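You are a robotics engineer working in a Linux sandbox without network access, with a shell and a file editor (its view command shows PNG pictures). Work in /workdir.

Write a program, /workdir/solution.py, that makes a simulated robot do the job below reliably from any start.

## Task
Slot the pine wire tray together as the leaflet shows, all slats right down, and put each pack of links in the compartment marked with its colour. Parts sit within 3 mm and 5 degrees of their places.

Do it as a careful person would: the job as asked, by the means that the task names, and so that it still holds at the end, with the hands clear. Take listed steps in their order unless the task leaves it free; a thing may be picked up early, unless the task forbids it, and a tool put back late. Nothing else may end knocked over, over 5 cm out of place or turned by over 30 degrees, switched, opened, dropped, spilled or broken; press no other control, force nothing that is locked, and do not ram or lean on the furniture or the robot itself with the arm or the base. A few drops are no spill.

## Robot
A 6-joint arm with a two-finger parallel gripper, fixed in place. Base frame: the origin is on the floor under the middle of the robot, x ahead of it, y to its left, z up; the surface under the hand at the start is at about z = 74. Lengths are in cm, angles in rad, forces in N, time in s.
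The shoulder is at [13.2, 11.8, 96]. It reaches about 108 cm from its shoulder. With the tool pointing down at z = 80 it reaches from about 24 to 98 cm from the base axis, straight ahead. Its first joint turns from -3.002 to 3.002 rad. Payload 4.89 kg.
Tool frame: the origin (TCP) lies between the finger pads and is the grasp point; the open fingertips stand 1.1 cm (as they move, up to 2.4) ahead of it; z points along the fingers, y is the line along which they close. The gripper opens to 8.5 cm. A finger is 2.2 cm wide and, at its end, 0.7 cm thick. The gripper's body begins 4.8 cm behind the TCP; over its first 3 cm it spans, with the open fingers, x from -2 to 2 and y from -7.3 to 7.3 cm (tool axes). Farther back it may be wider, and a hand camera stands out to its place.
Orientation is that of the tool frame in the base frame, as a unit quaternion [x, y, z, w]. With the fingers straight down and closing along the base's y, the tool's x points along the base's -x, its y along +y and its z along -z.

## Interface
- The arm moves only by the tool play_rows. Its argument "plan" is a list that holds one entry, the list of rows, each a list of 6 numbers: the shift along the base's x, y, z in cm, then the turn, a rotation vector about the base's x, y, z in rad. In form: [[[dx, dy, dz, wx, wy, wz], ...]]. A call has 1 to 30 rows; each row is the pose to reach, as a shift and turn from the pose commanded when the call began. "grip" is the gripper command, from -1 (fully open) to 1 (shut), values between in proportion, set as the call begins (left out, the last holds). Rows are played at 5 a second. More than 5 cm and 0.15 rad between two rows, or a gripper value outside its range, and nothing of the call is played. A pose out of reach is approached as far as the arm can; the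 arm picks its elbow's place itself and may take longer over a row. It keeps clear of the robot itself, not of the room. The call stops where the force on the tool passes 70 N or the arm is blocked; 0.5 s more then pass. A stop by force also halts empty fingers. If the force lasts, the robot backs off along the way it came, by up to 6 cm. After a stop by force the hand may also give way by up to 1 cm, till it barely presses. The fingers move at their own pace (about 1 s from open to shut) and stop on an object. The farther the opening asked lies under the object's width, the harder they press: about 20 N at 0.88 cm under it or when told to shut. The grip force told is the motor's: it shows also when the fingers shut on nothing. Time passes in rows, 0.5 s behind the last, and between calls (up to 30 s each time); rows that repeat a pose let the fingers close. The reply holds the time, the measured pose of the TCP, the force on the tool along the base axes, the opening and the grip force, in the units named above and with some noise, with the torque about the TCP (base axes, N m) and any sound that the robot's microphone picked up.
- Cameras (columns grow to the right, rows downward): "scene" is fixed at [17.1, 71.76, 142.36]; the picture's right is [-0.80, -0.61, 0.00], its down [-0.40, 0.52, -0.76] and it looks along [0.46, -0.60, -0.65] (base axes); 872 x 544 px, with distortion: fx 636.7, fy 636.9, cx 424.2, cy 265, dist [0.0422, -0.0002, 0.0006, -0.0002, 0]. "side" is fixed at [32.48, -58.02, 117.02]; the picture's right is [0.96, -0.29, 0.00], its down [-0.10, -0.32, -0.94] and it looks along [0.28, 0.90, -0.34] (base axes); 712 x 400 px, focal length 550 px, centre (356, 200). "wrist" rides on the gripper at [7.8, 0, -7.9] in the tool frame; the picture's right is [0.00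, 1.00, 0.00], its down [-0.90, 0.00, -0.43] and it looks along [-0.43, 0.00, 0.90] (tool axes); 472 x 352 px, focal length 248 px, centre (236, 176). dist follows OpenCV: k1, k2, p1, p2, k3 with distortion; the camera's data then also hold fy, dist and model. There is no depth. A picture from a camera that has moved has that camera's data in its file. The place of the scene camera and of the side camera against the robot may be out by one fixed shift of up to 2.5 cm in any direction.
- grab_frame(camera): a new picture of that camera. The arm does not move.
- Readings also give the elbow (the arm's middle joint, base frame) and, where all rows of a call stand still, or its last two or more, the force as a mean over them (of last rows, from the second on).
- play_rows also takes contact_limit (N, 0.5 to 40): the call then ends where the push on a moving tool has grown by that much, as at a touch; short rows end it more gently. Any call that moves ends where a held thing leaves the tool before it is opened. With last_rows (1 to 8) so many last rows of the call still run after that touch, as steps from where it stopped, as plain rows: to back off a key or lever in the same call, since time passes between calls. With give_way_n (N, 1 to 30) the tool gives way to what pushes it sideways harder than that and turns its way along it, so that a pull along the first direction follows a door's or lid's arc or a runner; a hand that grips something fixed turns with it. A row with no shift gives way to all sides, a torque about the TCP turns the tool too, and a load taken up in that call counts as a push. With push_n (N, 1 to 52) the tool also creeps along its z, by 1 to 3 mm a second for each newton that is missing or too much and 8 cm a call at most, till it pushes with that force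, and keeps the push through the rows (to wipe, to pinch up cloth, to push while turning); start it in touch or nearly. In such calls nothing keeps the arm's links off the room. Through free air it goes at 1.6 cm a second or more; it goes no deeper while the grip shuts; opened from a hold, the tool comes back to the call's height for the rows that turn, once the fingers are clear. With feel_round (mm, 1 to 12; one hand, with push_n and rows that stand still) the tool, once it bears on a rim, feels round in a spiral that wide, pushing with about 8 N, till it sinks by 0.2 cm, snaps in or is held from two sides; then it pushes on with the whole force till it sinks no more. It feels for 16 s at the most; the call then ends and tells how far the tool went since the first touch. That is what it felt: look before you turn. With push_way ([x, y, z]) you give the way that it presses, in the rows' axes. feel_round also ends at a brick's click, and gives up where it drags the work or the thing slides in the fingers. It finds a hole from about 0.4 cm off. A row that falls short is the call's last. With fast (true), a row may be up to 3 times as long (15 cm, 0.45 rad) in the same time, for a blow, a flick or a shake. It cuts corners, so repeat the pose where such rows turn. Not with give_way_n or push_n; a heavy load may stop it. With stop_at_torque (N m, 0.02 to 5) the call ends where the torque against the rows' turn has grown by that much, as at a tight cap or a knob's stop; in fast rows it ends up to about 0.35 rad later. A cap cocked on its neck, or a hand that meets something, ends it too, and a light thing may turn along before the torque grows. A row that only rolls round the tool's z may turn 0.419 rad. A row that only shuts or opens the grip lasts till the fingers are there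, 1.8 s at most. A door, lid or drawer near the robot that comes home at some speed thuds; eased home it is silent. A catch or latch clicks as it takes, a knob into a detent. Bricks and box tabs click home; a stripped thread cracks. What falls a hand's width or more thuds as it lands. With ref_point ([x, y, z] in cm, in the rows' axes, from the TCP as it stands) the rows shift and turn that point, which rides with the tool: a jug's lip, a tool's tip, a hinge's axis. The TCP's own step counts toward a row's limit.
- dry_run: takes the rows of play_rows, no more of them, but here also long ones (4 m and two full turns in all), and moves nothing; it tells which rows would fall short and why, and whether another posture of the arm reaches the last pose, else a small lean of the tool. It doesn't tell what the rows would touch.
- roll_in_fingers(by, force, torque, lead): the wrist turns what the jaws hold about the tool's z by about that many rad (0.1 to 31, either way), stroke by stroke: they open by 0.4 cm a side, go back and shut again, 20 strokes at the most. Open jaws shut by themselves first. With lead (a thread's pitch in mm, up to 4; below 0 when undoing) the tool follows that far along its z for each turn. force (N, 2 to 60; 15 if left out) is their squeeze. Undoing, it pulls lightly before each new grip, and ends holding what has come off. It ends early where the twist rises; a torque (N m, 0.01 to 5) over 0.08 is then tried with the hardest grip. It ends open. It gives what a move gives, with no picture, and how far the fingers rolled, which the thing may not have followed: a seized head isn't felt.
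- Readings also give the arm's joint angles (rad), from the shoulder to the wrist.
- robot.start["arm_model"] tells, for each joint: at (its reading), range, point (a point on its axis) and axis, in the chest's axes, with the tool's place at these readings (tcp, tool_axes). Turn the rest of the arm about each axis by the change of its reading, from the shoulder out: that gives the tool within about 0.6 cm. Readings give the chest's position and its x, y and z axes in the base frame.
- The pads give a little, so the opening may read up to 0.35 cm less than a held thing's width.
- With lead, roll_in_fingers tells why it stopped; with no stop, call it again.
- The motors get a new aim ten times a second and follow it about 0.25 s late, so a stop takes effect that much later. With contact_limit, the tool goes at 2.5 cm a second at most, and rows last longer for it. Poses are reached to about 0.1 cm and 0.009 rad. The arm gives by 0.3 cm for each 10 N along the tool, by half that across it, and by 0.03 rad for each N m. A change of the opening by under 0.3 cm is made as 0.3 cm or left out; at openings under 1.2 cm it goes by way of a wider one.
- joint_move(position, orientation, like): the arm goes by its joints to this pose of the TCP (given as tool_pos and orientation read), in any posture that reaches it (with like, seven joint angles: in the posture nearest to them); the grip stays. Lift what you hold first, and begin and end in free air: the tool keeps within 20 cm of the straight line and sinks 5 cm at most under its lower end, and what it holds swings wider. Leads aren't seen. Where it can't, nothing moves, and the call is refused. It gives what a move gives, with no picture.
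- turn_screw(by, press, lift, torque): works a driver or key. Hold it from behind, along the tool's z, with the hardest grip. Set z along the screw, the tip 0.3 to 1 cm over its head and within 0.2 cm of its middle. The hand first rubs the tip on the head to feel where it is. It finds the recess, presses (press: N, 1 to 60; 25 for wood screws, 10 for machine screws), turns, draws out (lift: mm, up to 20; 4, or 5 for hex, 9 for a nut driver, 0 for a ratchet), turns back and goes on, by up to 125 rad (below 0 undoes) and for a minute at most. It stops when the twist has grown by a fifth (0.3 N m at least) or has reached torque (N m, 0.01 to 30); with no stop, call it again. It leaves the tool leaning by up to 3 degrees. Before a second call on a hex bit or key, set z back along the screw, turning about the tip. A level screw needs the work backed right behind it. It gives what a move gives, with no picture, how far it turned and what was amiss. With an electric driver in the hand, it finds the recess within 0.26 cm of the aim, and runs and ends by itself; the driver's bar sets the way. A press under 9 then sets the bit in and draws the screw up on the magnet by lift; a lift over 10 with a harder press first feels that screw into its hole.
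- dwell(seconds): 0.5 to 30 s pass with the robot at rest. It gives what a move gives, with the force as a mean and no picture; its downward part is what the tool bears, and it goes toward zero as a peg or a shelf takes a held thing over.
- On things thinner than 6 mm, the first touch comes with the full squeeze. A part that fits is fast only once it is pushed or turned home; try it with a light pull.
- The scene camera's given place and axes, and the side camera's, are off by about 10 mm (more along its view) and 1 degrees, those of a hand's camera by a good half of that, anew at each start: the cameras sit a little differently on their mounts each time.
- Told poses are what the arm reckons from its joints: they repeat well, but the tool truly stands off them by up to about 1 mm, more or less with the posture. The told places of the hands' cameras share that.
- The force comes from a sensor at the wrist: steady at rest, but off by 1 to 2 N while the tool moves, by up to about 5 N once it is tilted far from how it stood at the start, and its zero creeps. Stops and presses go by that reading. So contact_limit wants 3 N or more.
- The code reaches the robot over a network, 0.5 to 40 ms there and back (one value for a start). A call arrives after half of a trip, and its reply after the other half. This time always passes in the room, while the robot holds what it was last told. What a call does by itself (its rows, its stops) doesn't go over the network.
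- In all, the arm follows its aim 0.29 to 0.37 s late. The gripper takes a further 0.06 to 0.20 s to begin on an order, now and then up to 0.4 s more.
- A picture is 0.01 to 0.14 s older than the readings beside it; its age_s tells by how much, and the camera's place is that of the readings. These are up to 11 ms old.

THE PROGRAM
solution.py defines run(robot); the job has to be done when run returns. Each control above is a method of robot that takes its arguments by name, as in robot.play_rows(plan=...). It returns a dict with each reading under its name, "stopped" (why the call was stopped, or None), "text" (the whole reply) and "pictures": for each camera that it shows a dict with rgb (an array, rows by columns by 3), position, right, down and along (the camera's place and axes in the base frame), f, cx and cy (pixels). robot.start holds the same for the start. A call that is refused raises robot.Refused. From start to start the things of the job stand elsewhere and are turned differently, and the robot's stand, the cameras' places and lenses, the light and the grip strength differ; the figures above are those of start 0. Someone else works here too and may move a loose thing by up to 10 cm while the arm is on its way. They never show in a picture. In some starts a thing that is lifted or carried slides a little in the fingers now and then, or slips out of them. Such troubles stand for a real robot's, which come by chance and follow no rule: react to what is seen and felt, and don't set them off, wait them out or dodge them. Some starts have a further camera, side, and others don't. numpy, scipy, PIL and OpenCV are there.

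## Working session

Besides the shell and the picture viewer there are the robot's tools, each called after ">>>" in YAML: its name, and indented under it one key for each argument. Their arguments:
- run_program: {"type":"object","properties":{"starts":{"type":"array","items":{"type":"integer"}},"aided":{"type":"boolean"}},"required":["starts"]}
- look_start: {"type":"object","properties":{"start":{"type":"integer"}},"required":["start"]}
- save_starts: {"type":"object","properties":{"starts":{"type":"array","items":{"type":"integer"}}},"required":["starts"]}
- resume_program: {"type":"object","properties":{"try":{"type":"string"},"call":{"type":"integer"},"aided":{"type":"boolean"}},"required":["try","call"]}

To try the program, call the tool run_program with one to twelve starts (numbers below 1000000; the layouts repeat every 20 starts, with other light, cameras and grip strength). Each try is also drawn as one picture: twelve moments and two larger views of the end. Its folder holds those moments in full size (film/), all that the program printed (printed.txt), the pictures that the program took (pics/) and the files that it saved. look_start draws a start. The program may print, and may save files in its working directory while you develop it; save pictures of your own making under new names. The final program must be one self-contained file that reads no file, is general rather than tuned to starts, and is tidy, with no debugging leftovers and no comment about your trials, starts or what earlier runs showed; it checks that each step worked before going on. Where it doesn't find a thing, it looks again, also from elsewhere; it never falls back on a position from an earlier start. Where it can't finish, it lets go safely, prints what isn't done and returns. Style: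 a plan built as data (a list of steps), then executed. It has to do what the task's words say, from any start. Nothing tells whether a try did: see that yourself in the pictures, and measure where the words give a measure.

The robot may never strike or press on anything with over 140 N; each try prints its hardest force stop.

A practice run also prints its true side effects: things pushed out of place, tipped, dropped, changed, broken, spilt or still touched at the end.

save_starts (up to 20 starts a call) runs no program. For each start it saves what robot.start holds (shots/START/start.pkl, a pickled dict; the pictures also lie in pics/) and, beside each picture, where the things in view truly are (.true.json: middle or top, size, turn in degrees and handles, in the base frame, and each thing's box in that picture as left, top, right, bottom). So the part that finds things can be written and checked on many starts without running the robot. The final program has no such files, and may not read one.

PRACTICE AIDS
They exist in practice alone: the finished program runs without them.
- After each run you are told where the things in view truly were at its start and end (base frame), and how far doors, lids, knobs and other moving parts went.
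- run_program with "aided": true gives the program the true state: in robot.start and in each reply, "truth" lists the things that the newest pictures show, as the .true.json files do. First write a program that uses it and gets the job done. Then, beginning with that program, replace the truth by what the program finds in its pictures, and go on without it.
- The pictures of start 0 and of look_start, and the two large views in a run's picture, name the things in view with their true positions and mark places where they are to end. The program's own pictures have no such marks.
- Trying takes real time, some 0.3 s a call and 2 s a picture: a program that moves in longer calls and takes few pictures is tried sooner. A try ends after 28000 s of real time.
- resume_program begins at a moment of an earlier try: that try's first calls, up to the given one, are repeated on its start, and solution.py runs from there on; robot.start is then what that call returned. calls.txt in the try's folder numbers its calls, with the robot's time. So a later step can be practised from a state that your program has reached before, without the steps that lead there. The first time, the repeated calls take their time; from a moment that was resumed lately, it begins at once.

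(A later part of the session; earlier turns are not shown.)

```bash
cd /workdir && sed -n 1,330p src/g_job.py
```

```text
# ---------------------------------------------------------------------------------- the work

# hand: its pose on the thing as that lies; held: the thing's pose in the hand once it is shut;
# width: the thing's size between the pads; opening: that of the open fingers; rest: the thing's pose
# over a point of the board when it is put down there; risk: counts as strain.
Grasp = namedtuple('Grasp', 'size hand held width opening rest risk', defaults=[0])
# A grasp as chosen for a thing: how awkward it is, the hand's pose, and the seat as it is then turned.
Choice = namedtuple('Choice', 'strain grasp hand seat')
LEANS = np.array([0, -5, 5, -10, 10, -15, 15, -20, 20]) * DEG
TWISTS = np.array([0, -10, 10, -20, 20, -30, 30]) * DEG
EASY, TIGHT = 0.15, 0.6                 # the most strain of a good grasp, and of one still worth trying
GRIP_DEPTH = 3.3                        # how far the fingertips reach down a slat's faces
LOOSE = 2.95                            # the opening that lets a pack go in a compartment
SCOOP_STRETCH = 0.54                    # folded more, the arm meets itself when the hand leans back to scoop
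INSET = 0.75                            # from the board's edge to the middle of a slat laid out over it


def face_grasp(kind, along, opening, depth=GRIP_DEPTH, lean=0.0, twist=0.0):
    """A grasp of a slat by its faces.  Closing the fingers turns the slat by twist."""
    pinch = pose(along, 0, kind.size[2] / 2 - 0.9)
    hand = pose(z=GRIP_DEPTH - depth, pitch=lean)
    return Grasp(kind.size, pinch @ pose(roll=twist) @ hand, inv(pinch @ hand), SLAT_THICKNESS, opening,
                 pose(z=kind.size[2] / 2), 0.4 * abs(twist) + min(0.9 * abs(lean), 0.13))


def edge_grasp(kind, along, gap, depth, roll, twist):
    """A grasp by its long edges of a slat that lies on one of its faces."""
    width = kind.size[2] * np.cos(twist) + SLAT_THICKNESS * abs(np.sin(twist))
    hand = pose(along, roll=roll + twist) @ pose(z=tip_depth(width) - depth - kind.size[2] / 2 * abs(np.sin(twist)))
    return Grasp(kind.size, hand, inv(hand), width, width + gap, pose(z=SLAT_THICKNESS / 2, roll=-roll),
                 0.2 - 0.4 * depth + 0.4 * abs(twist))


def slotting_grasps(kind):
    """Grasps of a standing slat, the handiest first.

    Leaning the hand adds reach; it must bring the fingertips no nearer to the middle notch or to a holder.
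    """
    return [face_grasp(kind, along - 2.5 * abs(lean), 1.8, GRIP_DEPTH - 0.7 * abs(lean), lean)
            for lean in LEANS for along in kind.grips]


def stray_grasps(kind):
    """Grasps of a slat that stands, leans or lies, all along it."""
    places = sorted(np.linspace(-1, 1, 9) * (kind.size[0] / 2 - 1.3), key=abs)
    return ([face_grasp(kind, along, opening, depth, twist=twist)
             for twist, depth, opening, along in product(TWISTS, (GRIP_DEPTH, 1.8), (3.0, 2.0), places)]
            + [edge_grasp(kind, along, gap, depth, roll * DEG, twist)
               for twist, depth, gap, along, roll in product(TWISTS[:5], (0.25, 0), (1.4, 0.7), places, (-90, 90))])


def pack_seat(dot):
    return pose(*dot, PACK_HEIGHT / 2, 90 * DEG)


def pack_grasp(hand, width, opening):
    return Grasp(PACK, hand, inv(hand), width, opening, pose(z=PACK_HEIGHT / 2))


def pack_side_grasps():
    """Grasps of a lying pack, no deeper than the walls of a compartment let the fingers go."""
    return [pack_grasp(pose(along, pitch=lean) @ pose(z=2.05), PACK_WIDTH, opening)
            for lean, along, opening in product(LEANS[:7], (0, -0.8, 0.8), (3.6, 3.1))]


def pack_end_grasps():
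    return [pack_grasp(pose(z=tip_depth(PACK_LENGTH) + tips, yaw=90 * DEG), PACK_LENGTH, opening)
            for tips in (-0.6, 0.1, 0.5) for opening in (7.0, 6.4)]


def pack_straddles():
    """Ways to get the fingers astride a pack in a compartment."""
    return [pack_grasp(pose(along, pitch=lean) @ pose(z=2.9), PACK_WIDTH, 2.8)
            for lean, along in product(LEANS[:7], (0, -0.8, 0.8))]


def pack_presses():
    """Ways to set the shut fingertips on top of a pack."""
    return [pack_grasp(pose(along, aside, PACK_HEIGHT / 2 + tip_depth(0), yaw * DEG), 0, 0)
            for aside, along, yaw in product((0, -0.4, 0.4), (0, -0.8, 0.8), (90, 0))]


def upended_grasps():
    """Grasps of a pack that stands on end; it is put down leaning, so that it lies down."""
    return [pack_grasp(pose(z=PACK_LENGTH / 2 + tip_depth(PACK_WIDTH) - depth, yaw=yaw), 2.5, opening)
            ._replace(size=UPENDED_PACK, rest=pose(z=PACK_LENGTH / 2, pitch=40 * DEG) @ pose(yaw=-yaw))
            for depth in (1.5, 0.6) for opening in (4.4, 3.6) for yaw in np.arange(0, 180, 30) * DEG]


class Handler:
    """Takes things up, carries them and puts them down."""

    def __init__(self, robot):
        self.arm = Arm(robot)
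        self.bench = Bench(robot, self.arm)
        self.load = None                # the grasp of what the hand holds
        self.fumbles = []               # poses at which taking a thing has failed
        self.patches = []               # places where things have been put down or shoved

    def strain(self, hand, opening, solids, wanted):
        """0 for a pose of the hand that is in easy reach and clear by wanted cm; else how bad it is."""
        if not self.arm.can_take(hand):
            return np.inf
        points = carried(hand, hand_points(opening))
        room = np.min([solid.distance(points) for solid in solids], 0)
        overreach = max(self.arm.stretch(raised(hand, 5)) - MOST_STRETCH, 0)
        return max(wanted - room.min(), 0) + 0.1 * (room < -0.1).sum() + 20 * overreach

    def choose_grasp(self, where, grasps, seat=None):
        """The best way to take a thing, and then to put it on a seat in the tray, either way round."""
        solids = [solid for solid in self.bench.ground() + self.bench.things() if solid.pose is not where]
        tray, choices = self.bench.tray_solids(), []
        for rank, grasp in enumerate(grasps):
            for hand in (where @ grasp.hand, where @ HALF_TURN @ grasp.hand):
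                taking = (self.strain(hand, grasp.opening, solids, 0.25) + grasp.risk + 0.05 * rank / len(grasps)
                          + 0.2 * sum(norm(hand - fumble) < 0.7 for fumble in self.fumbles))
                for goal in [None] if seat is None else [seat, seat @ HALF_TURN]:
                    end = hand if goal is None else self.bench.tray @ goal @ inv(grasp.held)
                    putting = 0 if goal is None else self.strain(raised(end, 1), grasp.opening, tray, 0.1)
                    turning = abs(coords(hand)[3]) + abs(coords(end)[3] - coords(hand)[3])
                    choices.append(Choice(taking + putting + 0.0005 * turning, grasp, hand, goal))
        return min(choices, key=lambda choice: choice.strain)

    def approach(self, choice):
        if choice.strain > TIGHT:
            raise Setback('there is no room for the fingers')
        near = choice.hand @ pose(z=4.5)
        self.bench.travel(near, grip=grip_for(choice.grasp.opening))
        self.arm.move(near, pace=2.0, rest=2)

    def reach_in(self, choice, deeper):
        """Go in over a thing as far as there is room; the grasp as the hand then stands."""
        arm, grasp = self.arm, choice.grasp
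        swing = tip_depth(grasp.width) - tip_depth(grasp.opening)
        arm.move(choice.hand @ pose(z=0.7), pace=1.0, contact_limit=6)
        arm.touch(choice.hand @ pose(z=-swing - deeper), 4)
        if swing > 0.15:
            arm.move(arm.aim @ pose(z=swing))
        along, _, back = carried(inv(choice.hand), arm.hand[:3, 3])
        return grasp._replace(held=pose(-along, 0, -back) @ grasp.held)

    def pick(self, choice, deeper=0.0):
        """Close the fingers on a thing and lift it a little."""
        self.fumbles.append(choice.hand)
        self.close_on(self.reach_in(choice, deeper))
        self.fumbles.pop()
        self.arm.move(raised(self.arm.aim, 3), pace=1.0)

    def close_on(self, grasp, slack=0.45):
        self.arm.grip(0)
        if not -slack < self.arm.opening - grasp.width < max(0.25, 0.1 * grasp.width):
            self.release(grasp.opening)
            raise Setback('the fingers did not close on it as they should')
        self.load = grasp._replace(opening=min(grasp.opening, grasp.width + 1.2))

    @property
    def holding(self):
        return self.load is not None and self.arm.opening > self.load.width / 2

    def check_hold(self):
        if not self.holding:
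            raise Setback('it slipped out of the fingers')

    def carry_over(self, place):
        """Carry the load gently till it hangs over a place; the hand's pose that would put it there.

        It goes high enough to clear everything even if it slides down to the fingertips.
        """
        held, size = self.load.held, self.load.size
        hand = place @ inv(held)
        depths = np.array([at[2, 3] - carried(at @ held, corners(size))[:, 2] for at in (self.arm.aim, hand)])
        self.bench.travel(hand, max(depths.max(), tip_depth(0) + np.ptp(depths[1]) - 1.2), pace=0.8)
        self.check_hold()
        return hand

    def release(self, opening):
        """Open the fingers and draw them up off what they held."""
        self.arm.grip(opening)
        self.load = None
        self.arm.move(self.arm.aim @ pose(z=4.5), pace=1.5)

    def times_used(self, place):
        return sum(norm((place - patch)[:2, 3]) < 3 for patch in self.patches)

    def free_place(self):
        """A near patch of the board with room for the load and the hand; best unused and end on to the robot."""
        grasp, board, things = self.load, self.bench.board, self.bench.things()
        body = np.concatenate([solid_points(grasp.size, 1), carried(inv(grasp.held), hand_points(grasp.opening)[::7])])
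        places = []
        for x, y, yaw in product(spread(-12, 12, 2), spread(-33, 33, 1), np.arange(4) * 90 * DEG):
            place = board @ pose(x, y, yaw=yaw) @ grasp.rest
            hand = place @ inv(grasp.held)
            on_board = box(board, (*BOARD[:2], 20)).distance(carried(place, corners(grasp.size))).max() < -1
            if on_board and self.arm.can_take(hand) and self.arm.stretch(raised(hand, 5)) < MOST_STRETCH:
                room = min(2.5, clearance(carried(place, body), things),
                           clearance(place[:3, 3], things) - grasp.size[1] / 2 - 1.2)
                drawbacks = abs(np.sin(yaw)) + self.times_used(place)
                places.append((room - 0.01 * norm((hand - self.arm.aim)[:2, 3]) - 0.3 * drawbacks, place))
        self.patches.append(max(places, key=lambda option: option[0])[1])
        return self.patches[-1]

    def set_down(self, place=None):
        """Put the load down by touch, on a free patch unless a place is given; the place."""
        place = self.free_place() if place is None else place
        hand = self.carry_over(place)
        self.arm.move(raised(hand, 2.5), pace=1.5, contact_limit=6)
        self.arm.lower(3.5, 6)
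        self.release(self.load.opening)
        return place

    def set_down_here(self):
        self.arm.lower(self.arm.aim[2, 3] - self.bench.board[2, 3], 5, pace=0.5)
        self.release(self.load.opening)

    def recover(self):
        """Get back to an empty hand above everything."""
        for let_go in (self.set_down, self.set_down_here):
            if self.holding:
                with suppress(Setback):
                    let_go()
        self.load = None
        with suppress(Setback):
            self.bench.rise()


class Job(Handler):
    """The steps of the plan.  Each one checks its result and raises Setback if it is not right."""

    def __init__(self, robot):
        super().__init__(robot)
        self.slotting = False           # whether a slat was last felt on its way into its slot

    def feel_height(self, depth, force):
        """Lower the shut fingers till they push with a force, and lift them again; the tips' height."""
        start = self.arm.aim
        self.arm.lower(depth, force)
        height = carried(self.arm.hand, hand_points(0))[:, 2].min()
        self.arm.move(start)
        return height

    def find_kit(self):
        bench = self.bench
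        bench.find_plate()
        over = pose(*bench.tray[:3, 3]) @ pose(-3.8, 0, tip_depth(0) + 3)
        bench.travel(over, grip=grip_for(0))
        self.arm.move(over, contact_limit=6)
        height = self.feel_height(5, 4)
        if height < bench.tray[2, 3] - 1.8:
            raise Setback('the floor plate was not felt where it was seen')
        bench.tray = at_height(bench.tray, height)
        bench.calibrate_camera()
        bench.survey()

    def scoop_hands(self, kind, edge):
        """The hand's poses that raise a slat which lies with its top edge out over an edge of the board.

        The edge's frame has y pointing outward.  The slat rests on the outer finger and turns about
        its bottom edge; from half way up the hand turns with it and slips down over it.
        """
        height, tilts = kind.size[2], np.linspace(0, 83, 22)
        rolls = np.interp(tilts, (45, 83), (-45, 0)) * DEG
        depths = np.interp(tilts, (0, 20, 60, 83), (0.55, 0.9, 1.3, GRIP_DEPTH))
        return [edge @ pose(0, height * (np.cos(tilt) - 0.5) - INSET, height * np.sin(tilt), roll=roll)
                @ pose(0, -1.1, tip_depth(2.2) - depth) for tilt, roll, depth in zip(tilts * DEG, rolls, depths)]

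    def lay_over_edge(self, kind):
        """Lay a slat held by its edges so that its top edge juts out from the board; that edge's frame."""
        bench, grasp = self.bench, self.load
        edges = ([pose(-BOARD[0] / 2, y, yaw=90 * DEG) for y in spread(-32, 32, 2)]
                 + [pose(x, BOARD[1] / 2) for x in spread(-12, 2, 2)])
        flat = pose(0, -INSET, SLAT_THICKNESS / 2, roll=-90 * DEG)
        flat = flat if grasp.held[2, 1] < 0 else flat @ HALF_TURN
        body, things = solid_points(kind.size, 0.5), bench.things()

        def awkward(edge):
            hands = self.scoop_hands(kind, edge)
            return (np.interp(clearance(carried(edge @ flat, body), things), (-0.3, 0, 1), (5, 0.5, 0))
                    + self.strain(edge @ flat @ inv(grasp.held), grasp.opening, things, 0.5)
                    + sum(self.strain(hand, 2.2, things, 0.5) for hand in (hands[0], hands[-1]))
                    + np.interp(self.arm.stretch(hands[0]), (SCOOP_STRETCH - 0.01, SCOOP_STRETCH, 1), (100, 0, 0.05))
                    + 0.2 * sum(norm(edge - fumble) < 5 for fumble in self.fumbles))

        edge = min((bench.board @ edge for edge in edges), key=awkward)
        self.fumbles.append(edge)
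        return edge, self.set_down(edge @ flat)

    def scoop(self, kind, edge):
        """Get a finger under the jutting top edge of a flat slat, tilt it up and leave it standing."""
        arm, hands = self.arm, self.scoop_hands(kind, edge)
        outside = edge @ pose(0, 2, 0.6) @ inv(edge) @ hands[0]
        self.bench.travel(outside, grip=grip_for(2.2))
        arm.move(outside, pace=1.0, contact_limit=6)
        arm.move(raised(outside, -0.6), pace=0.3, contact_limit=6)
        arm.move(hands[0], pace=0.3, contact_limit=6)
        arm.play(hands, contact_limit=12)
        self.close_on(face_grasp(kind, 0, 1.8))
        self.fumbles.pop()
        arm.move(raised(hands[-1], 1), pace=0.5)
        self.set_down_here()

    def shove(self, kind, where):
        """Push a slat that the fingers cannot get round some way along its length, to a new place on the board."""
        bench, things = self.bench, self.bench.things()
        level, body = pose(*coords(where)[:4]), carried(where, solid_points(kind.size, 0.5))
        ways = []
        for turn, spin in product((0, np.pi), np.arange(4) * 90 * DEG):
            hands = [level @ pose(yaw=turn) @ pose(ahead - kind.size[0] / 2, 0, tip_depth(0) - 0.1, spin)
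                     for ahead in (-2, 0.5, 3)]
            shift = (hands[-1] - hands[0])[:3, 3]
            end = pose(*shift) @ where
            ways.append((sum(self.strain(hand, 0, things, 0.2) for hand in hands)
                         - min(clearance(body + shift, things), 0) + 0.4 * self.times_used(end)
                         + 0.002 * norm((end - bench.board)[:3, 3])
                         + 0.3 * max(bench.overhang(end) - bench.overhang(where), 0), hands, end))
        strain, (behind, _, ahead), end = min(ways, key=lambda way: way[0])
        if strain > 3 * TIGHT:
            raise Setback(f'there is no room to get at the {kind.name}')
        self.patches += [where, end]
        bench.travel(behind, grip=grip_for(0))
        self.arm.move(raised(behind, self.arm.touch(behind, 4, pace=0.4) + 0.1))
        self.arm.touch(at_height(ahead, self.arm.aim[2, 3]), 5, pace=0.4)
        self.arm.touch(at_height(behind, self.arm.aim[2, 3]), 5, pace=0.5)

    def stand_up(self, slat):
        """Bring a stray slat one step nearer to standing free on the board, and look at the result."""
        bench, kind = self.bench, slat.kind
        where = bench.locate_stray(slat)
        choice = self.choose_grasp(where, stray_grasps(kind))
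        if choice.strain > TIGHT:
            self.shove(kind, where)
```

```bash
cd /workdir && sed -n 331,700p src/g_job.py
```

```text
        else:
            self.approach(choice)
            self.pick(choice, deeper=0.4)
            if choice.grasp.width == SLAT_THICKNESS:
                self.set_down()
            else:
                edge, place = self.lay_over_edge(kind)
                off = coords(inv(place) @ bench.locate_stray(Slat(kind, place)))
                if abs(off[2]) < 0.5 and abs(off[4:]).max() < 10 * DEG:
                    self.scoop(kind, edge @ pose(0, off[2]))
        bench.survey()

    def take_slat(self, kind, seat):
        """Pick a slat up; its seat as it is now turned.  Strays are stood up when in the way or needed."""
        bench, grasps = self.bench, slotting_grasps(kind)
        for _ in range(6):
            in_the_way = [slat for slat in bench.strays if bench.lies_across_tray(slat)]
            loose = sorted((slat for slat in bench.standing if slat.kind == kind),
                           key=lambda slat: norm((slat.pose - bench.tray)[:2, 3]))
            ready = next((slat for slat in loose if self.choose_grasp(slat.pose, grasps).strain < 2 * EASY), None)
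            if ready and not in_the_way:
                choice = self.choose_grasp(bench.locate_standing(ready), grasps, seat)
                self.approach(choice)
                self.pick(choice)
                return choice.seat
            unready = in_the_way + [slat for slat in bench.strays if slat.kind == kind] + bench.strays + loose
            if not unready:
                break
            self.stand_up(unready[0])
        raise Setback(f'no {kind.name} was found standing free')

    def over_seat(self, seat):
        """Look at the tray under the load; the hand's pose that puts the load on a seat."""
        self.check_hold()
        view = self.bench.snap()
        view.blockers.append(box(self.arm.hand @ self.load.held, self.load.size).grown(0.2))
        self.bench.track_tray([view])
        return self.bench.tray @ seat @ inv(self.load.held)

    def gauge_slat(self, kind, seat):
        """Touch the held slat down beside its slot, which tells how deep it hangs in the fingers."""
        beside = raised(self.over_seat(pose(-1, -1) @ seat), kind.travel)
        self.arm.move(raised(beside, 3), pace=1.5, contact_limit=6)
        slid = self.arm.lower(3.8, 6, pace=0.3) - beside[2, 3]
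        self.load = self.load._replace(held=inv(beside) @ raised(beside @ self.load.held, -slid))
        self.arm.move(raised(self.arm.aim, 0.5))
        if slid > kind.most_slide:
            raise Setback(f'the {kind.name} has slid in the fingers')

    def feel_into_slot(self, kind, seat):
        """Take the held slat over its seat and work it down; whether it went in."""
        arm, bench = self.arm, self.bench
        self.carry_over(bench.tray @ pose(-1, -1) @ seat)
        self.gauge_slat(kind, seat)
        home = self.over_seat(seat)
        self.slotting = True
        arm.move(raised(home, kind.travel + 0.4), pace=1.0, rest=2)
        proud = arm.touch(raised(home, -0.3), 8, pace=0.3) - 0.3
        for reach, axis in product((0.2, 0.35, 0.5), (1, 0)):
            if proud > 0.1 + 0.1 * kind.travel and self.holding:
                arm.wiggle(reach * (bench.tray @ seat)[:3, axis], 4)
                proud = arm.touch(raised(home, -0.3), 8, pace=0.3) - 0.3
        self.check_hold()
        return proud < 0.3 * kind.travel

    def insert_slat(self, kind, seat):
        turned_seat = self.take_slat(kind, seat)
        if not any(self.feel_into_slot(kind, turned_seat) for _ in range(2)):
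            raise Setback(f'the {kind.name} did not go into its slot')
        self.release(1.6)

    def press_home(self, seat, along):
        """Press with shut fingers at a place along a seat; whether a slat is there and right down."""
        arm, bench = self.arm, self.bench
        top = at_height(bench.tray @ seat @ pose(along), bench.tray[2, 3] + WALL_HEIGHT)
        hands = [top @ pose(z=1, yaw=turn, pitch=lean) @ pose(z=tip_depth(0)) for lean in LEANS for turn in (0, np.pi)]
        over = min(hands, key=lambda hand: self.strain(hand, 0, bench.ground(), 0) + 0.001 * norm(hand - arm.aim))
        bench.travel(over, grip=grip_for(0))
        depth = arm.touch(over, 4, pace=0.5) + 2.5
        self.slotting = False
        return any(-0.25 < self.feel_height(depth, force) - top[2, 3] < 0.15 for force in (15, 30))

    def slot_slat(self, kind, seat):
        dropped_in = self.slotting and self.press_home(seat, -kind.press)
        if not dropped_in:
            self.insert_slat(kind, seat)
            self.press_slat(kind, seat, -kind.press)
        self.bench.seated.append(Slat(kind, seat))
        if dropped_in:
            self.bench.survey()

    def press_slat(self, kind, seat, along):
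        if not self.press_home(seat, along):
            raise Setback(f'the {kind.name} is not right down')

    def pack_in_place(self, colour, seat, most_off):
        """Look straight into a compartment: whether its pack lies on its dot."""
        bench = self.bench
        view, = bench.look_at(bench.tray @ seat, 11, [(7, 0)])
        bench.track_tray([view])
        where, agreeing = fit_pack([view], colour, bench.tray @ seat, LYING, bench.tray_solids())
        if agreeing < 0.4:
            return False
        bench.packs[colour] = where
        off = coords(inv(bench.tray @ seat) @ where)
        return norm(off[:2]) < most_off and abs(off[3]) < 4 * DEG

    def lay_down(self):
        """Take a pack that stands on end, if one still does, and lay it on the board."""
        if self.bench.upended:
            choice = self.choose_grasp(self.bench.upended.pop(), upended_grasps())
            self.approach(choice)
            self.pick(choice)
            self.set_down()
            self.bench.survey()

    def drag_pack(self, where, shift):
        """Press lightly on a pack that the fingers cannot get round and draw it along; where it then is."""
        arm, choice = self.arm, self.choose_grasp(where, pack_presses())
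        self.approach(choice)
        self.reach_in(choice, deeper=0.3)
        arm.play(arm.line(shift @ arm.aim, 0.15, 2), push_n=3, push_way=DOWN)
        arm.aim = at_height(arm.aim, arm.hand[2, 3])
        arm.move(raised(arm.aim, 4.5), pace=1.0)
        return shift @ where

    def way_out(self, where):
        """The short shift that gives a pack most room, but not out towards the table's edge."""
        bench, things, body = self.bench, self.bench.things(), carried(where, solid_points(PACK, 1))
        shifts = [2.5 * np.array([np.cos(a), np.sin(a), 0]) for a in np.arange(0, 360, 30) * DEG]
        inward = [shift for shift in shifts if bench.overhang(pose(*shift) @ where) < bench.overhang(where) + 0.3]
        return pose(*max(inward, key=lambda shift: sum(clearance(body + k * shift, things) for k in (0.3, 0.6, 1))))

    def make_room(self, colour, where):
        """Set aside a neighbour that crowds a pack, or else drag the pack itself; where the pack then is."""
        bench, way_out = self.bench, self.way_out(where)
        body = carried(where, solid_points(PACK, 1))
        crowding = [other for other, near in bench.packs.items() if clearance(body, [pack_solid(near)]) < 1.5]
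        bench.packs[colour] = where
        for other in crowding:
            choice = self.choose_grasp(bench.packs[other], pack_end_grasps() + pack_side_grasps())
            if choice.strain < TIGHT:
                del bench.packs[other]
                self.approach(choice)
                self.pick(choice)
                self.draw_in()
                bench.packs[other] = self.set_down()
                return where
        return self.drag_pack(where, way_out)

    def grip_in_tray(self, choice, shift):
        """Nudge a pack to the middle of its compartment, where alone the fingers get deep enough, and grip it."""
        arm = self.arm
        self.approach(choice)
        grasp = self.reach_in(choice, deeper=0.8)
        height = arm.hand[2, 3]
        arm.move(raised(shift @ arm.aim, 0.1), pace=0.15, contact_limit=6)
        arm.settle(shift @ choice.hand)
        deeper = height - arm.lower(0.6, 4, pace=0.08)
        self.close_on(grasp._replace(held=raised(grasp.held, deeper)), slack=0.13)

    def slide_home(self, seat):
        """Slide the held pack onto the dot under it, and only then turn it."""
        arm, held = self.arm, self.load.held
        home = at_height(self.bench.tray @ seat @ inv(held), arm.aim[2, 3] + 0.15)
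        arm.play(arm.line(pose(*((home - arm.aim) @ held)[:3, 3]) @ arm.aim, 0.3, 1), contact_limit=10)
        arm.play(arm.line(home, 1.0, 2), contact_limit=10)
        arm.settle(home)
        arm.lower(0.25, 4, pace=0.1)

    def put_in(self, seat):
        """Lower the held pack into a compartment till it touches the floor."""
        arm = self.arm
        self.carry_over(self.bench.tray @ seat)
        home = self.over_seat(seat)
        arm.move(raised(home, WALL_HEIGHT + 0.8), pace=1.0)
        if arm.touch(raised(home, 0.5), 4, pace=0.4) > 0.5:
            raise Setback('the pack did not go into its compartment')
        arm.settle(home)
        arm.lower(0.7, 4, pace=0.15)

    def shift_pack(self, where, seat):
        """Bring a pack that lies in some compartment to its seat, or else off the wall; where it then is."""
        bench = self.bench
        dot = min(map(pack_seat, DOTS), key=lambda dot: norm((bench.tray @ dot - where)[:2, 3]))
        shift = pose(*where[:3, 1] * (inv(where) @ bench.tray @ dot)[1, 3])
        choice = self.choose_grasp(where, pack_straddles(), dot)
        if choice.strain > EASY and norm(shift[:3, 3]) > 0.4:
            return self.drag_pack(where, shift)
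        self.grip_in_tray(choice, shift)
        if np.allclose(dot, seat):
            self.slide_home(choice.seat)
        else:
            self.arm.move(raised(self.arm.aim, 3), pace=1.0)
            self.put_in(seat @ inv(dot) @ choice.seat)
        self.release(LOOSE)
        return bench.tray @ seat

    def draw_in(self):
        """Bring a lifted pack in from the table's edge, low down, and turn it so that it cannot roll there."""
        arm, board, held = self.arm, self.bench.board, self.load.held
        x, y, _, yaw = coords(inv(board) @ arm.aim @ held)[:4]
        if x > -12.5 and abs(np.sin(yaw)) < 0.3:
            return
        ends = [board @ pose(-10.5, y, 1.5 * PACK_HEIGHT + 0.9, turn) @ inv(held) for turn in (0, np.pi)]
        end = min(filter(arm.can_take, ends), key=lambda hand: abs(coords(hand)[3] - coords(arm.aim)[3]))
        arm.move(at_height(arm.aim, max(arm.aim[2, 3], end[2, 3])), pace=1.0)
        body = np.concatenate([carried(held, solid_points(PACK, 0.7)), hand_points(self.load.width)[::3]])
        swept = np.concatenate([carried(hand, body) for hand in arm.line(end, 1.0, 0)])
        if clearance(swept, self.bench.things()) > 0.2:
            arm.move(end, pace=1.0)

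    def fetch_pack(self, colour, where, seat):
        """Bring a pack to its seat, or else to a handier place; where it then is."""
        bench, flat = self.bench, self.bench.lies_flat(where)
        choice = self.choose_grasp(where, pack_side_grasps(), seat if flat else None)
        if choice.strain > EASY:
            choice = self.choose_grasp(where, pack_end_grasps() + pack_side_grasps())
        if choice.strain > TIGHT:
            return self.make_room(colour, where)
        self.approach(choice)
        now, agreeing = fit_pack([bench.snap()], colour, where, LYING, bench.tray_solids())
        doubts = sum(norm((fumble - where)[:2, 3]) < 1.5 for fumble in self.fumbles) + (not flat)
        if agreeing < 0.15 or norm((now - where)[:3, 3]) > 0.4 * (1 + doubts):
            self.fumbles.append(choice.hand)
            raise Setback(f'the {colour} pack has moved')
        self.pick(choice)
        self.draw_in()
        if choice.seat is None or self.arm.opening < PACK_WIDTH - 0.15:
            return self.set_down()
        self.carry_over(pose(*(bench.tray @ seat)[:3, 3], coords(self.arm.aim @ self.load.held)[3]))
        self.put_in(choice.seat)
        self.release(LOOSE)
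        return bench.tray @ seat

    def stock_pack(self, seat):
        bench, colour = self.bench, self.bench.colour_at(seat)
        for _ in range(len(bench.upended)):
            self.lay_down()
        for _ in range(5):
            where = bench.locate_pack(colour)
            where = self.shift_pack(where, seat) if bench.in_tray(where) else self.fetch_pack(colour, where, seat)
            bench.packs[colour] = where
            if np.allclose(where, bench.tray @ seat) and self.pack_in_place(colour, seat, 0.2):
                return
        raise Setback(f'the {colour} pack does not lie on its dot')

    def check_pack(self, seat):
        if not self.pack_in_place(self.bench.colour_at(seat), seat, 0.26):
            self.stock_pack(seat)

    def stand_clear(self):
        x, y, z = self.bench.tray[:3, 3]
        self.bench.travel(pose(x - 15, y, z + 24), grip=grip_for(FULLY_OPEN))


# ---------------------------------------------------------------------------------- the plan

# A step is essential if the later ones make no sense without it.
Step = namedtuple('Step', 'what action arguments essential')
ATTEMPTS = 8


def build_plan():
    """The leaflet's order: long, end and inner slats, all pressed down, then the packs; and a last look at each."""
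    long_seats = {name: pose(x, 0, WALL_HEIGHT - LONG.size[2] / 2, 90 * DEG)
                  for name, x in (('far', 7.6), ('middle', 0.0), ('near', -7.6))}
    short_seats = {f'{side} {name}': pose(0, sign * y, WALL_HEIGHT - SHORT.size[2] / 2)
                   for name, y in (('end', 11.4), ('inner', 3.8)) for side, sign in (('left', 1), ('right', -1))}
    pack_seats = {f'{row} {column}': pack_seat((x, y))
                  for row, x in (('far', 3.8), ('near', -3.8))
                  for column, y in (('left', 7.6), ('middle', 0.0), ('right', -7.6))}
    return [Step('find the kit', Job.find_kit, (), True),
            *(Step(f'slot in the {name} {kind.name}', Job.slot_slat, (kind, seat), True)
              for kind, seats in ((LONG, long_seats), (SHORT, short_seats)) for name, seat in seats.items()),
            *(Step(f'press the {name} short slat right down', Job.press_slat, (SHORT, seat, SHORT.press), False)
              for name, seat in short_seats.items()),
            *(Step(f'put its pack in the {name} compartment', action, (seat,), False)
              for action in (Job.stock_pack, Job.check_pack) for name, seat in pack_seats.items()),
            Step('stand clear', Job.stand_clear, (), False)]


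def carry_out(job, step):
    """Try a step till it works, looking the bench over after each setback; whether it did."""
    for attempt in range(ATTEMPTS):
        try:
            if attempt and job.bench.holders:
                job.bench.survey()
            step.action(job, *step.arguments)
            return True
        except Setback as setback:
            print(f'{step.what}: {setback}')
            job.recover()
    return False


def run(robot):
    job, plan = Job(robot), build_plan()
    done = {step.what: False for step in plan}
    for step in plan:
        done[step.what] = carry_out(job, step)
        if step.essential and not done[step.what]:
            break
    if all(done.values()):
        print('The tray is slotted together and stocked.')
    else:
        print('Not done:', '; '.join(what for what in done if not done[what]))
```

```bash
cd /workdir && cat src/f_bench.py
```

```text
# ------------------------------------------------------------------------ the bench, as seen

Slat = namedtuple('Slat', 'kind pose')


class Bench:
    """What is known of where everything stands, and the looking that keeps it true."""

    def __init__(self, robot, arm):
        self.robot, self.arm = robot, arm
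        self.mount, self.gains = np.eye(4), 1.0
        self.tray = pose(z=TABLE_HEIGHT + BOARD[2] + PLATE[2])
        self.board = None
        self.dots = {}
        self.holders = []               # the blocks that the slats came in, in the board's frame
        self.standing = []              # slats that stand upright on the board
        self.strays = []                # slats that have come to rest in any other way
        self.seated = []                # slats in the tray, in the tray's frame
        self.packs = {}
        self.upended = []               # packs that stand on end
        self.overview = []              # the views of the last survey, till a slat is taken

    def ground(self):
        """The board and the table."""
        return [box(raised(self.board, -BOARD[2] / 2), BOARD), box(raised(self.board, -BOARD[2] - 5), (300, 300, 10))]

    def tray_solids(self):
        """The plate and then the seated slats."""
        plate = box(raised(self.tray, -PLATE[2] / 2), PLATE)
        return [plate] + [box(self.tray @ seat, kind.size) for kind, seat in self.seated]

    def woodwork(self):
        return (self.tray_solids() + [box(self.board @ holder, HOLDER) for holder in self.holders]
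                + [box(where, kind.size) for kind, where in self.standing + self.strays])

    def things(self):
        return (self.woodwork() + [pack_solid(where) for where in self.packs.values()]
                + [box(where, UPENDED_PACK) for where in self.upended])

    def missing(self, kind):
        return kind.count - sum(slat.kind == kind for slat in self.standing + self.strays + self.seated)

    def colour_at(self, seat):
        return min(self.dots, key=lambda colour: norm(self.dots[colour] - seat[:2, 3]))

    def in_tray(self, where):
        return box(raised(self.tray, WALL_HEIGHT / 2), (15.2, 22.8, WALL_HEIGHT + 1)).distance(where[:3, 3]) < 0

    def overhang(self, where):
        """How far a thing's middle lies outside the part of the board that is safely far from its edges."""
        return max(box(self.board, (*BOARD[:2], 40)).distance(where[:3, 3]) + 1.5, 0)

    def lies_across_tray(self, slat):
        return box(self.tray, (*PLATE[:2], 40)).distance(carried(slat.pose, solid_points(slat.kind.size, 1))).min() < 1

    def rise(self, hang=4.5):
        """Lift the hand till what hangs under its TCP clears everything; the height needed."""
        height = max(self.tray[2, 3] + WALL_HEIGHT, *(solid.top for solid in self.woodwork())) + hang + 1.5
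        if self.arm.aim[2, 3] < height - 0.1:
            self.arm.move(self.arm.within_reach(at_height(self.arm.aim, height)), pace=2.0)
        return height

    def travel(self, hand, hang=4.5, **how):
        """Take the hand over everything to a pose, or to a safe height above it; never far tilted on the way."""
        height = max(hand[2, 3], self.rise(hang))
        upright = [pose(*coords(end)[:4]) for end in (self.arm.aim, hand) if end[2, 2] < np.cos(25 * DEG)]
        for stop in upright + [hand]:
            self.arm.move(self.arm.within_reach(at_height(stop, height)), rest=2, **how)

    def snap(self):
        picture = self.robot.grab_frame(camera='wrist')['pictures']['wrist']
        return View(picture, self.mount, self.gains, hand_blockers(self.arm.hand, self.arm.opening))

    def look(self, hand):
        self.travel(hand, pace=4.0, grip=grip_for(FULLY_OPEN))
        return self.snap()

    def look_round(self, height, places):
        """Views with the hand at some places round the middle of the tray."""
        return [self.look(pose(*self.tray[:3, 3]) @ pose(*place, height)) for place in places]

    def look_at(self, where, height, places):
        """Views along a thing's length, with the hand over it and at places ahead and aside."""
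        x, y, z, yaw = coords(where)[:4]
        rows = [[pose(x, y, z, yaw + turn) @ pose(*place, height) for place in places]
                for turn in (-np.pi, 0, np.pi) if abs(yaw + turn) < 110 * DEG]
        hands = min(rows, key=lambda row: max(map(self.arm.stretch, row)))
        farthest = max(hands, key=self.arm.stretch)
        return [self.look(self.arm.within_reach(farthest) @ inv(farthest) @ hand) for hand in hands]

    def wide_views(self):
        """Views in which to seek the plate: the fixed cameras first, then from here and there."""
        for y in (None, 0, 30, -30, 55):
            if y is not None:
                yield self.look(pose(52, y, TABLE_HEIGHT + 38))
            for camera in self.robot.start['pictures']:
                if camera != 'wrist':
                    yield View(self.robot.grab_frame(camera=camera)['pictures'][camera])

    def find_plate(self):
        for view in self.wide_views():
            rough = spot_plate(view, (60, 0, self.tray[2, 3]), 70)
            if rough is not None:
                x, y, z = *rough[:2, 3], self.tray[2, 3]
                near = spot_plate(self.look(pose(x - 5, y, z + 24)), (x, y, z), 15)
                if near is not None:
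                    self.tray = near
                    return
        raise Setback('the floor plate was not found')

    def calibrate_camera(self):
        middle = self.tray[:3, 3]
        views = [self.look(pose(*middle, yaw * DEG) @ pose(ahead, 0, height))
                 for yaw, ahead, height in ((0, 2, 12), (-90, 1, 19), (90, 2, 12), (90, 1, 20), (0, -3, 24))]
        result = calibrate(views, self.tray)
        if result is None:
            raise Setback('the views of the floor plate do not agree')
        self.mount, self.tray = result
        views[-1].camera = views[-1].told @ self.mount
        self.gains = white_balance(views[-1], self.tray)
        self.dots = read_dots(views[-1], self.tray)

    def tray_edges(self):
        edges = [plate_edges()]
        for kind, seat in self.seated:
            top = slat_edges(kind)
            edges.append(np.stack([carried(seat, top[:, 0]), top[:, 1] @ seat[:3, :3].T], 1))
        return np.concatenate(edges)

    def track_tray(self, views):
        """Follow the tray, which lies loose on the board."""
        fits = [fit_edges(views, self.tray_edges(), self.tray, FLAT, reaches, self.things())
                for reaches in ((5, 2), (24, 12, 6, 3, 2))]
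        where, agreeing = max(fits, key=lambda fit: fit[1])
        if agreeing < 0.35:
            raise Setback('the tray is not where it was')
        self.tray = where

    def survey(self):
        """Look the whole board over and note the tray, every loose slat and every pack."""
        self.rise(hang=12)
        views = self.look_round(24, ((4, 4), (-3, -4), (-6, -24), (-18, -17), (-18, 0), (-18, 17), (-6, 24)))
        board = find_board(views, raised(self.tray, -PLATE[2]) if self.board is None else self.board)
        self.board = self.board if board is None else board
        if self.board is None:
            raise Setback('the board was not found')
        self.standing, self.strays, self.upended, self.overview = [], [], [], views
        self.tray = seek_edges(views[:2], self.tray_edges(), self.tray)
        self.track_tray(views[:2])
        self.note_slats(views)
        self.note_packs(views)

    def note_slats(self, views):
        for kind in (LONG, SHORT):
            known = self.tray_solids() + [box(where, other.size).grown(0.8) for other, where in self.standing]
            found = find_standing_slats(views, kind, self.board[:3, 3], 42, known) if self.missing(kind) else []
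            self.standing += [Slat(kind, where) for where in found[:self.missing(kind)]]
        self.holders = self.holders or [inv(self.board) @ where @ pose(along, 0, (HOLDER[2] - kind.size[2]) / 2)
                                        for kind, where in self.standing for along in kind.holders]
        for kind in (LONG, SHORT):
            for _ in range(self.missing(kind)):
                self.note_missing_slat(views, kind)

    def note_missing_slat(self, views, kind):
        """Seek a slat any way up; it may stand upright after all, against a light background."""
        where = self.find_stray(views, kind, box(self.board @ pose(-1.5, 0, 5), np.add(BOARD, (3, 10, 11))))
        if where is None:
            return
        top = coords(where @ pose(z=kind.size[2] / 2))
        upright = at_height(pose(*top[:4]), self.board[2, 3] + kind.size[2] / 2)
        upright, agreeing = fit_edges(views, slat_edges(kind), upright, FLAT, solids=self.woodwork())
        off = coords(inv(upright) @ where)
        if agreeing > 0.4 and abs(off[2]) < 0.5 and norm(off[3:]) < 6 * DEG:
            self.standing.append(Slat(kind, upright))
        else:
            self.strays.append(Slat(kind, where))

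    def note_packs(self, views):
        measured, radius = 0, 42
        middle = carried(self.board, (BOARD[0] / 2 - radius, 0, PACK_HEIGHT / 2))
        for colour in self.dots:
            clearest, rough = clearest_views(views, colour, middle, radius)
            if rough is not None:
                measured += self.note_pack(clearest, colour, rough, 8)
        if measured < len(self.dots) and len(self.seated) == LONG.count + SHORT.count:
            self.upended = list(islice(self.scan_for_upended(), 1))

    def scan_for_upended(self):
        """Pass low over the tray and what lies before it, and tell each pack seen standing on end."""
        for place in product((5, -1, 11, -7, -13, -19), (-15, -7.5, 0, 7.5, 15)):
            view, = self.look_round(14, [place])
            for top in self.tray_solids()[:1] + self.ground():
                where = spot_upended_pack(view, at_height(self.arm.hand, top.top)[:3, 3])
                if where is not None and self.floor_height(where[:3, 3]) == top.top:
                    yield where

    def find_stray(self, views, kind, region):
        dots = [dot for colour, dot in self.dots.items() if colour != 'white']
        evidence = [stray_pine(view, self.board, self.tray, dots, self.woodwork()) for view in views]
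        return SlatSearch(kind, views, evidence, self.ground() + self.woodwork(), region).best()

    def strike_off(self, slat):
        self.standing = [other for other in self.standing if other is not slat]
        self.strays = [other for other in self.strays if other is not slat]
        self.overview = []

    def locate_stray(self, slat):
        """Take a slat off the lists; its pose, any way up, from a closer look all round it."""
        kind, rough = slat
        views = self.overview + self.look_at(rough, 20, ((-5, -9), (6, -9), (0, 0), (6, 9), (-5, 9)))
        self.strike_off(slat)
        where = self.find_stray(views, kind, box(rough, kind.size).grown(3))
        if where is None:
            raise Setback(f'the {kind.name} is not where it was')
        return where

    def locate_standing(self, slat):
        """Take a standing slat off the list; its exact pose, seen from straight in line with it."""
        self.strike_off(slat)
        kind, rough = slat
        over = raised(rough if rough[0, 0] > 0 else rough @ HALF_TURN, 11)
        in_line = [over @ pose(ahead) for ahead in (0, -2, -4, -6, 2, 4)]
        view = self.look(min(in_line, key=lambda hand: max(self.arm.stretch(hand), MOST_STRETCH)))
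        where, agreeing = fit_edges([view], slat_edges(kind), rough, FLAT, solids=self.things())
        if agreeing < 0.45:
            raise Setback(f'the {kind.name} is not where it was')
        return where

    def measure_pack(self, views, colour, rough, radius):
        """The pose of a pack near a place, or None; at rest on what is under it, unless it is clearly higher."""
        where = find_pack(views, colour, rough[:3, 3], radius, self.tray_solids())
        if where is not None and where[2, 3] < self.at_rest(where)[2, 3] + 0.18:
            where, _ = fit_pack(views, colour, self.at_rest(where), LYING, self.tray_solids())
        return where

    def floor_height(self, points):
        """The height of the plate, the board or the table, whichever lies under each point."""
        return np.max([solid.top * solid.lies_under(points) for solid in self.tray_solids()[:1] + self.ground()], 0)

    def at_rest(self, where):
        """The pose in which a pack rests at a place: flat, or propped on the edge of the board or the plate."""
        x, y, _, yaw = coords(where)[:4]
        keel = [(along, 0, -PACK_HEIGHT / 2) for along in spread(-2.6, 2.6, 0.1)]
        rests = []
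        for pitch in np.arange(-24, 25, 2) * DEG:
            under = carried(pose(x, y, 0, yaw, pitch), keel)
            rests.append(pose(x, y, max(self.floor_height(under) - under[:, 2]), yaw, pitch))
        return min(rests, key=lambda rest: rest[2, 3])

    def lies_flat(self, where):
        return where[2, 3] < self.floor_height(where[:3, 3]) + PACK_HEIGHT / 2 + 0.05

    def note_pack(self, views, colour, rough, radius):
        """Note a pack's pose; whether the views gave it exactly."""
        exact = self.measure_pack(views, colour, rough, radius)
        self.packs[colour] = rough if exact is None else exact
        return exact is not None

    def locate_pack(self, colour):
        """Take a pack off the list; its exact pose, from more sides if need be.  Its neighbours are measured too."""
        if colour not in self.packs:
            raise Setback(f'the {colour} pack was not found')
        rough, views = self.packs.pop(colour), []
        aside = 2.5 if self.in_tray(rough) else 5
        for places in (((6, -aside), (6, aside)), ((7, 0), (0, 0))):
            views += self.look_at(rough, 12, places)
            if self.in_tray(rough):
                self.track_tray(views)
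            clearest, _ = clearest_views(views, colour, rough[:3, 3], 12)
            where = self.measure_pack(clearest, colour, rough, 12)
            if where is not None and norm((where - rough)[:2, 3]) < 3.5:
                for other, near in self.packs.items():
                    if norm((near - where)[:2, 3]) < 10 and not self.in_tray(near):
                        self.note_pack(views[:2], other, near, 12)
                return where
        raise Setback(f'the {colour} pack is not where it was')
```

```bash
cd /workdir && cat src/c_view.py; cat off.py; cat lp.py; cat mont.py
```

```text
# --------------------------------------------------------------------------------- pictures

FLAT = (0.5, 0.5, 0, 0.03, 0, 0)        # slack of a thing that can only slide on a level top


class View:
    """A picture with its camera.  mount corrects the told camera pose; blockers hide things."""

    def __init__(self, picture, mount=np.eye(4), gains=1.0, blockers=()):
        self.rgb = np.asarray(picture['rgb'], np.float32)
        self.focal = np.array([picture['f'], picture.get('fy', picture['f'])])
        self.centre = np.array([picture['cx'], picture['cy']]) - 0.5
        self.bulge = picture.get('dist', [0.0])[0]
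        self.told = pose(*picture['position'])
        axes = np.transpose([picture['right'], picture['down'], picture['along']])
        self.told[:3, :3] = Rotation.from_matrix(axes).as_matrix()
        self.camera = self.told @ mount
        self.gains = np.float32(gains)
        self.blockers = list(blockers)

    @cached_property
    def pale(self):
        """High on pine and white, low on the mat and on strong colours."""
        return self.rgb.min(2)

    @cached_property
    def hsv(self):
        return cv2.split(cv2.cvtColor(cv2.GaussianBlur(self.rgb * self.gains, (0, 0), 0.8), cv2.COLOR_RGB2HSV))

    def project(self, points, camera=None):
        local = carried(inv(self.camera if camera is None else camera), points)
        flat = local[..., :2] / np.maximum(local[..., 2:], 1e-3)
        flat *= 1 + self.bulge * np.minimum((flat ** 2).sum(-1, keepdims=True), 1)
        return flat * self.focal + self.centre

    def on_level(self, z):
        """The point at a height that each pixel shows (for a lens without distortion)."""
        pixels = np.stack(np.meshgrid(*map(np.arange, self.rgb.shape[1::-1])), -1)
        rays = np.dstack([(pixels - self.centre) / self.focal, np.ones(pixels.shape[:2])]) @ self.camera[:3, :3].T
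        return self.camera[:3, 3] + rays * (z - self.camera[2, 3]) / np.minimum(rays[..., 2:], -0.01)

    def sees(self, points, solids=()):
        pixels = self.project(points)
        seen = ((pixels > 3) & (pixels < np.array(self.rgb.shape[1::-1]) - 4)).all(-1)
        for solid in self.blockers + list(solids):
            seen[seen] = ~solid.hides(self.camera[:3, 3], points[seen])
        return seen

    def read(self, image, points):
        """The values of an image of this view where the points show."""
        pixels = self.project(points)
        return map_coordinates(image, [pixels[..., 1], pixels[..., 0]], float, order=1, mode='nearest')

    def match(self, edges, where, reach, solids):
        """Look within reach pixels for a model's edges: model points, pixels, normals, count."""
        edges = edges[self.sees(carried(where, edges[:, 0]), solids)]
        points, outward = edges[:, 0], edges[:, 1]
        pixels = self.project(carried(where, points))
        along = self.project(carried(where, points + 0.01 * np.cross(outward, (0, 0, 1)))) - pixels
        normals = unit(along[:, ::-1] * (1, -1))
        steps = np.arange(-reach - 1, reach + 1.01, 0.25)
        line = pixels[:, None] + steps[:, None] * normals[:, None]
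        values = map_coordinates(self.pale, [line[..., 1], line[..., 0]], order=3, mode='nearest')
        fall = -4 * gaussian_filter1d(values ** 3, 2.5, axis=1, order=1, mode='nearest')
        before, here, after = fall[:, :-2], fall[:, 1:-1], fall[:, 2:]
        contrast = here / (3 * np.maximum(values[:, 1:-1], 20) ** 2)
        peaks = np.where((here >= before) & (here > after) & (contrast > 3), here, 0)
        best = np.arange(len(points)), peaks.argmax(1)
        shift = steps[1:-1][best[1]] + 0.125 * ((before - after) / (before - 2 * here + after - 1e-9))[best]
        found = peaks[best] > 0
        return Match(self, points[found], (pixels + shift[:, None] * normals)[found], normals[found], len(points))


class Match(namedtuple('Match', 'view points pixels normals sought')):
    """Model points and the places across their edges at which a view shows them."""

    def misses(self, where, camera=None):
        return ((self.view.project(carried(where, self.points), camera) - self.pixels) * self.normals).sum(1)


def outline(x_low, x_high, width, z, gap=0.5):
    """Edge samples (point, direction from light to dark) round a light, level rectangle."""
    edges = [((x, side * width / 2, z), (0, side, 0))
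             for side in (-1, 1) for x in spread(x_low + 0.2, x_high - 0.2, gap)]
    edges += [((x, y, z), (side, 0, 0)) for side, x in ((-1, x_low), (1, x_high))
              for y in spread(0.15 - width / 2, width / 2 - 0.15, min(gap, width / 8))]
    return np.array(edges)


def plate_edges():
    rays = [np.array([np.cos(a), np.sin(a), 0]) for a in np.arange(0, 360, 12) * DEG]
    dots = [(np.r_[dot, 0] + DOT_RADIUS * ray, -ray) for dot in DOTS for ray in rays]
    return np.concatenate([outline(-PLATE[0] / 2, PLATE[0] / 2, PLATE[1], 0), dots])


def slat_edges(kind):
    """The outline of a slat's top, between its notches."""
    length, thickness, height = kind.size
    cuts = [n + side * NOTCH_MOUTH / 2 for n in kind.notches for side in (-1, 1) if kind.notch_side > 0]
    cuts = [-length / 2] + cuts + [length / 2]
    return np.concatenate([outline(low, high, thickness, height / 2) for low, high in zip(cuts[::2], cuts[1::2])])


def adjust(where, slack, misses, scale):
    """The pose near where with the least misses; slack tells how free each of its coords is."""
    slack = np.array(slack, float)
    free = np.diag(slack)[slack > 0]
    best = least_squares(lambda d: np.r_[misses(where @ pose(*(d @ free))), scale * d],
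                         np.zeros(len(free)), loss='cauchy', f_scale=scale, max_nfev=30)
    return where @ pose(*(best.x @ free))


def fit_edges(views, edges, where, slack, reaches=(6, 3, 2), solids=()):
    """Fit a model to the pictures: its pose, and the share of its visible edges that agree."""
    for reach in reaches:
        matches = [view.match(edges, where, reach, solids) for view in views]
        where = adjust(where, slack, lambda at: np.concatenate([m.misses(at) for m in matches]), reach / 5)
    agreeing = sum((abs(m.misses(where)) < 1).sum() for m in matches)
    return where, agreeing / max(sum(m.sought for m in matches), 20)


def level_grid(middle, radius, per_cm):
    """Points of a level square round a point; x runs along the columns and y along the rows."""
    steps = np.arange(-round(radius * per_cm), round(radius * per_cm) + 1) / per_cm
    return np.stack([*np.meshgrid(steps, steps), np.zeros((len(steps),) * 2)], -1) + middle


def shifted(plan, offset, per_cm):
    """What a plan view holds at an offset (x, y) from each of its points."""
    shift = np.float32([[1, 0, -offset[0] * per_cm], [0, 1, -offset[1] * per_cm]])
    return cv2.warpAffine(plan, shift, plan.shape[::-1])


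# ---------------------------------------------------------------- finding the plate and board

def spot_plate(view, middle, radius):
    """The rough pose of the plate near a point, known by its five dark dots, or None."""
    per_cm = 4
    grid = level_grid(middle, radius + 12, per_cm)
    plan = cv2.GaussianBlur(view.read(view.pale, grid) * view.sees(grid), (0, 0), 1)
    ways = [np.array([np.cos(a), np.sin(a)]) for a in np.arange(30, 360, 60) * DEG]
    pine = np.min([shifted(plan, (DOT_RADIUS + 0.8) * way, per_cm) for way in ways], 0)
    dot = np.max([shifted(plan, (DOT_RADIUS - 0.9) * way, per_cm) for way in ways], 0)
    dotted = cv2.GaussianBlur(np.maximum((pine - dot) / (pine + 20), 0), (0, 0), 2)
    spots = grid[(dotted == cv2.dilate(dotted, np.ones((15, 15)))) & (dotted > 0.12)] @ (1, 1j, 0)
    marks = np.array(DOTS) @ (1, 1j)
    least, found = 1.0, None
    for first, last in product(spots, spots):
        turn = (last - first) / (marks[2] - marks[0])
        centre = first - turn * marks[0]
        miss = np.sort(abs(centre + turn * marks[:, None] - spots).min(1))[4]
        if abs(abs(turn) - 1) < 0.17 and miss < least:
            eye = view.camera[:3, 3]
            place = eye + ((centre.real, centre.imag, middle[2]) - eye) / abs(turn)
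            least, found = miss, pose(*place, np.angle(turn ** 2) / 2)
    return found


def calibrate(views, plate):
    """The camera's true mount and the plate's pose, from its height and views from all round."""
    matches = []
    for view in views:
        own = spot_plate(view, plate[:3, 3], 6)
        own, agreeing = fit_edges([view], plate_edges(), plate if own is None else own,
                                  (2, 2, 2, 0.03, 0.03, 0.03), (20, 12, 6, 3) if own is None else (8, 3))
        if agreeing > 0.6:
            matches.append(view.match(plate_edges(), own, 2, ()))
    if len(matches) < len(views) - 1:
        return None

    def misses(guess):
        mount, where = pose(*guess[:6]), plate @ pose(*guess[6:8], yaw=guess[8])
        return np.concatenate([m.misses(where, m.view.told @ mount) for m in matches])

    guess = np.zeros(9)
    for scale in (3, 0.4):
        guess = least_squares(misses, guess, loss='cauchy', f_scale=scale, x_scale='jac').x
    if np.quantile(abs(misses(guess)), 0.85) > 1:
        return None
    return pose(*guess[:6]), plate @ pose(*guess[6:8], yaw=guess[8])


# offline bench for runs of the final build (pics only)
from dev import *
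from lp import hand_of
def pv(run,n,mount=np.eye(4),g=1.,opening=8.5):
    d=json.load(open(f'runs/{run}/pics/{n:03d}_wrist.json')); d['rgb']=cv2.imread(f'runs/{run}/pics/{n:03d}_wrist.png')[...,::-1]
    return View(d,mount,g,hand_blockers(hand_of(d),opening))
def nums(run): return sorted(int(f.split('/')[-1].split('_')[0]) for f in glob.glob(f'runs/{run}/pics/*wrist.json'))
def setup(run,first,tray):
    N=nums(run); k=N.index(first); b=Bench(None,None)
    vs=[pv(run,n) for n in N[k:k+5]]; b.mount,b.tray=calibrate(vs,tray); vs[-1].camera=vs[-1].told@b.mount
    b.gains=white_balance(vs[-1],b.tray); b.dots=read_dots(vs[-1],b.tray)
    b.views=lambda n,c:[pv(run,m,b.mount,b.gains) for m in N[N.index(n):N.index(n)+c]]
    vs=b.views(N[k+5],7); b.board=find_board(vs,raised(b.tray,-1.4)); b.note_slats(vs); return b
# list pics of a final-build run with hand poses
import sys,glob,json,numpy as np
from final_026 import *
def hand_of(d):
    cam=pose(*d['position']); cam[:3,:3]=Rotation.from_matrix(np.transpose([d['right'],d['down'],d['along']])).as_matrix()
    ct=pose(7.8,0,-7.9); ct[:3,:3]=Rotation.from_matrix(np.transpose([[0,1,0],[-.903,0,-.43],[-.43,0,.903]])).as_matrix()
    return cam@inv(ct)@pose(pitch=np.pi)
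if __name__=='__main__':
    last=-9; out=[]
    for f in sorted(glob.glob(f'runs/{sys.argv[1]}/pics/*wrist.json')):
        n=int(f.split('/')[-1].split('_')[0]); c=coords(hand_of(json.load(open(f)))); c[3:]/=DEG
        if n<int(sys.argv[2]) or n>int(sys.argv[3]): continue
        if n-last>4: out.append('\n')
        out.append(f'{n}:{c[0]:.0f},{c[1]:.0f},{c[2]:.0f}|{c[3]:.0f} '); last=n
    print(''.join(out))
import cv2,numpy as np,sys
def mont(ims,cols,out='v/a.png',sc=1):
    ims=[cv2.resize(i,None,fx=sc,fy=sc,interpolation=cv2.INTER_CUBIC) for i in ims]
    h=max(i.shape[0] for i in ims); w=max(i.shape[1] for i in ims)
    ims=[np.pad(i,((0,h-i.shape[0]),(0,w-i.shape[1]),(0,0))) for i in ims]
    while len(ims)%cols: ims.append(ims[0]*0)
    cv2.imwrite(out,np.vstack([np.hstack(ims[i:i+cols]) for i in range(0,len(ims),cols)]))
if __name__=='__main__':
    mont([cv2.imread(f) for f in sys.argv[3:]],int(sys.argv[1]),sc=float(sys.argv[2]))
```

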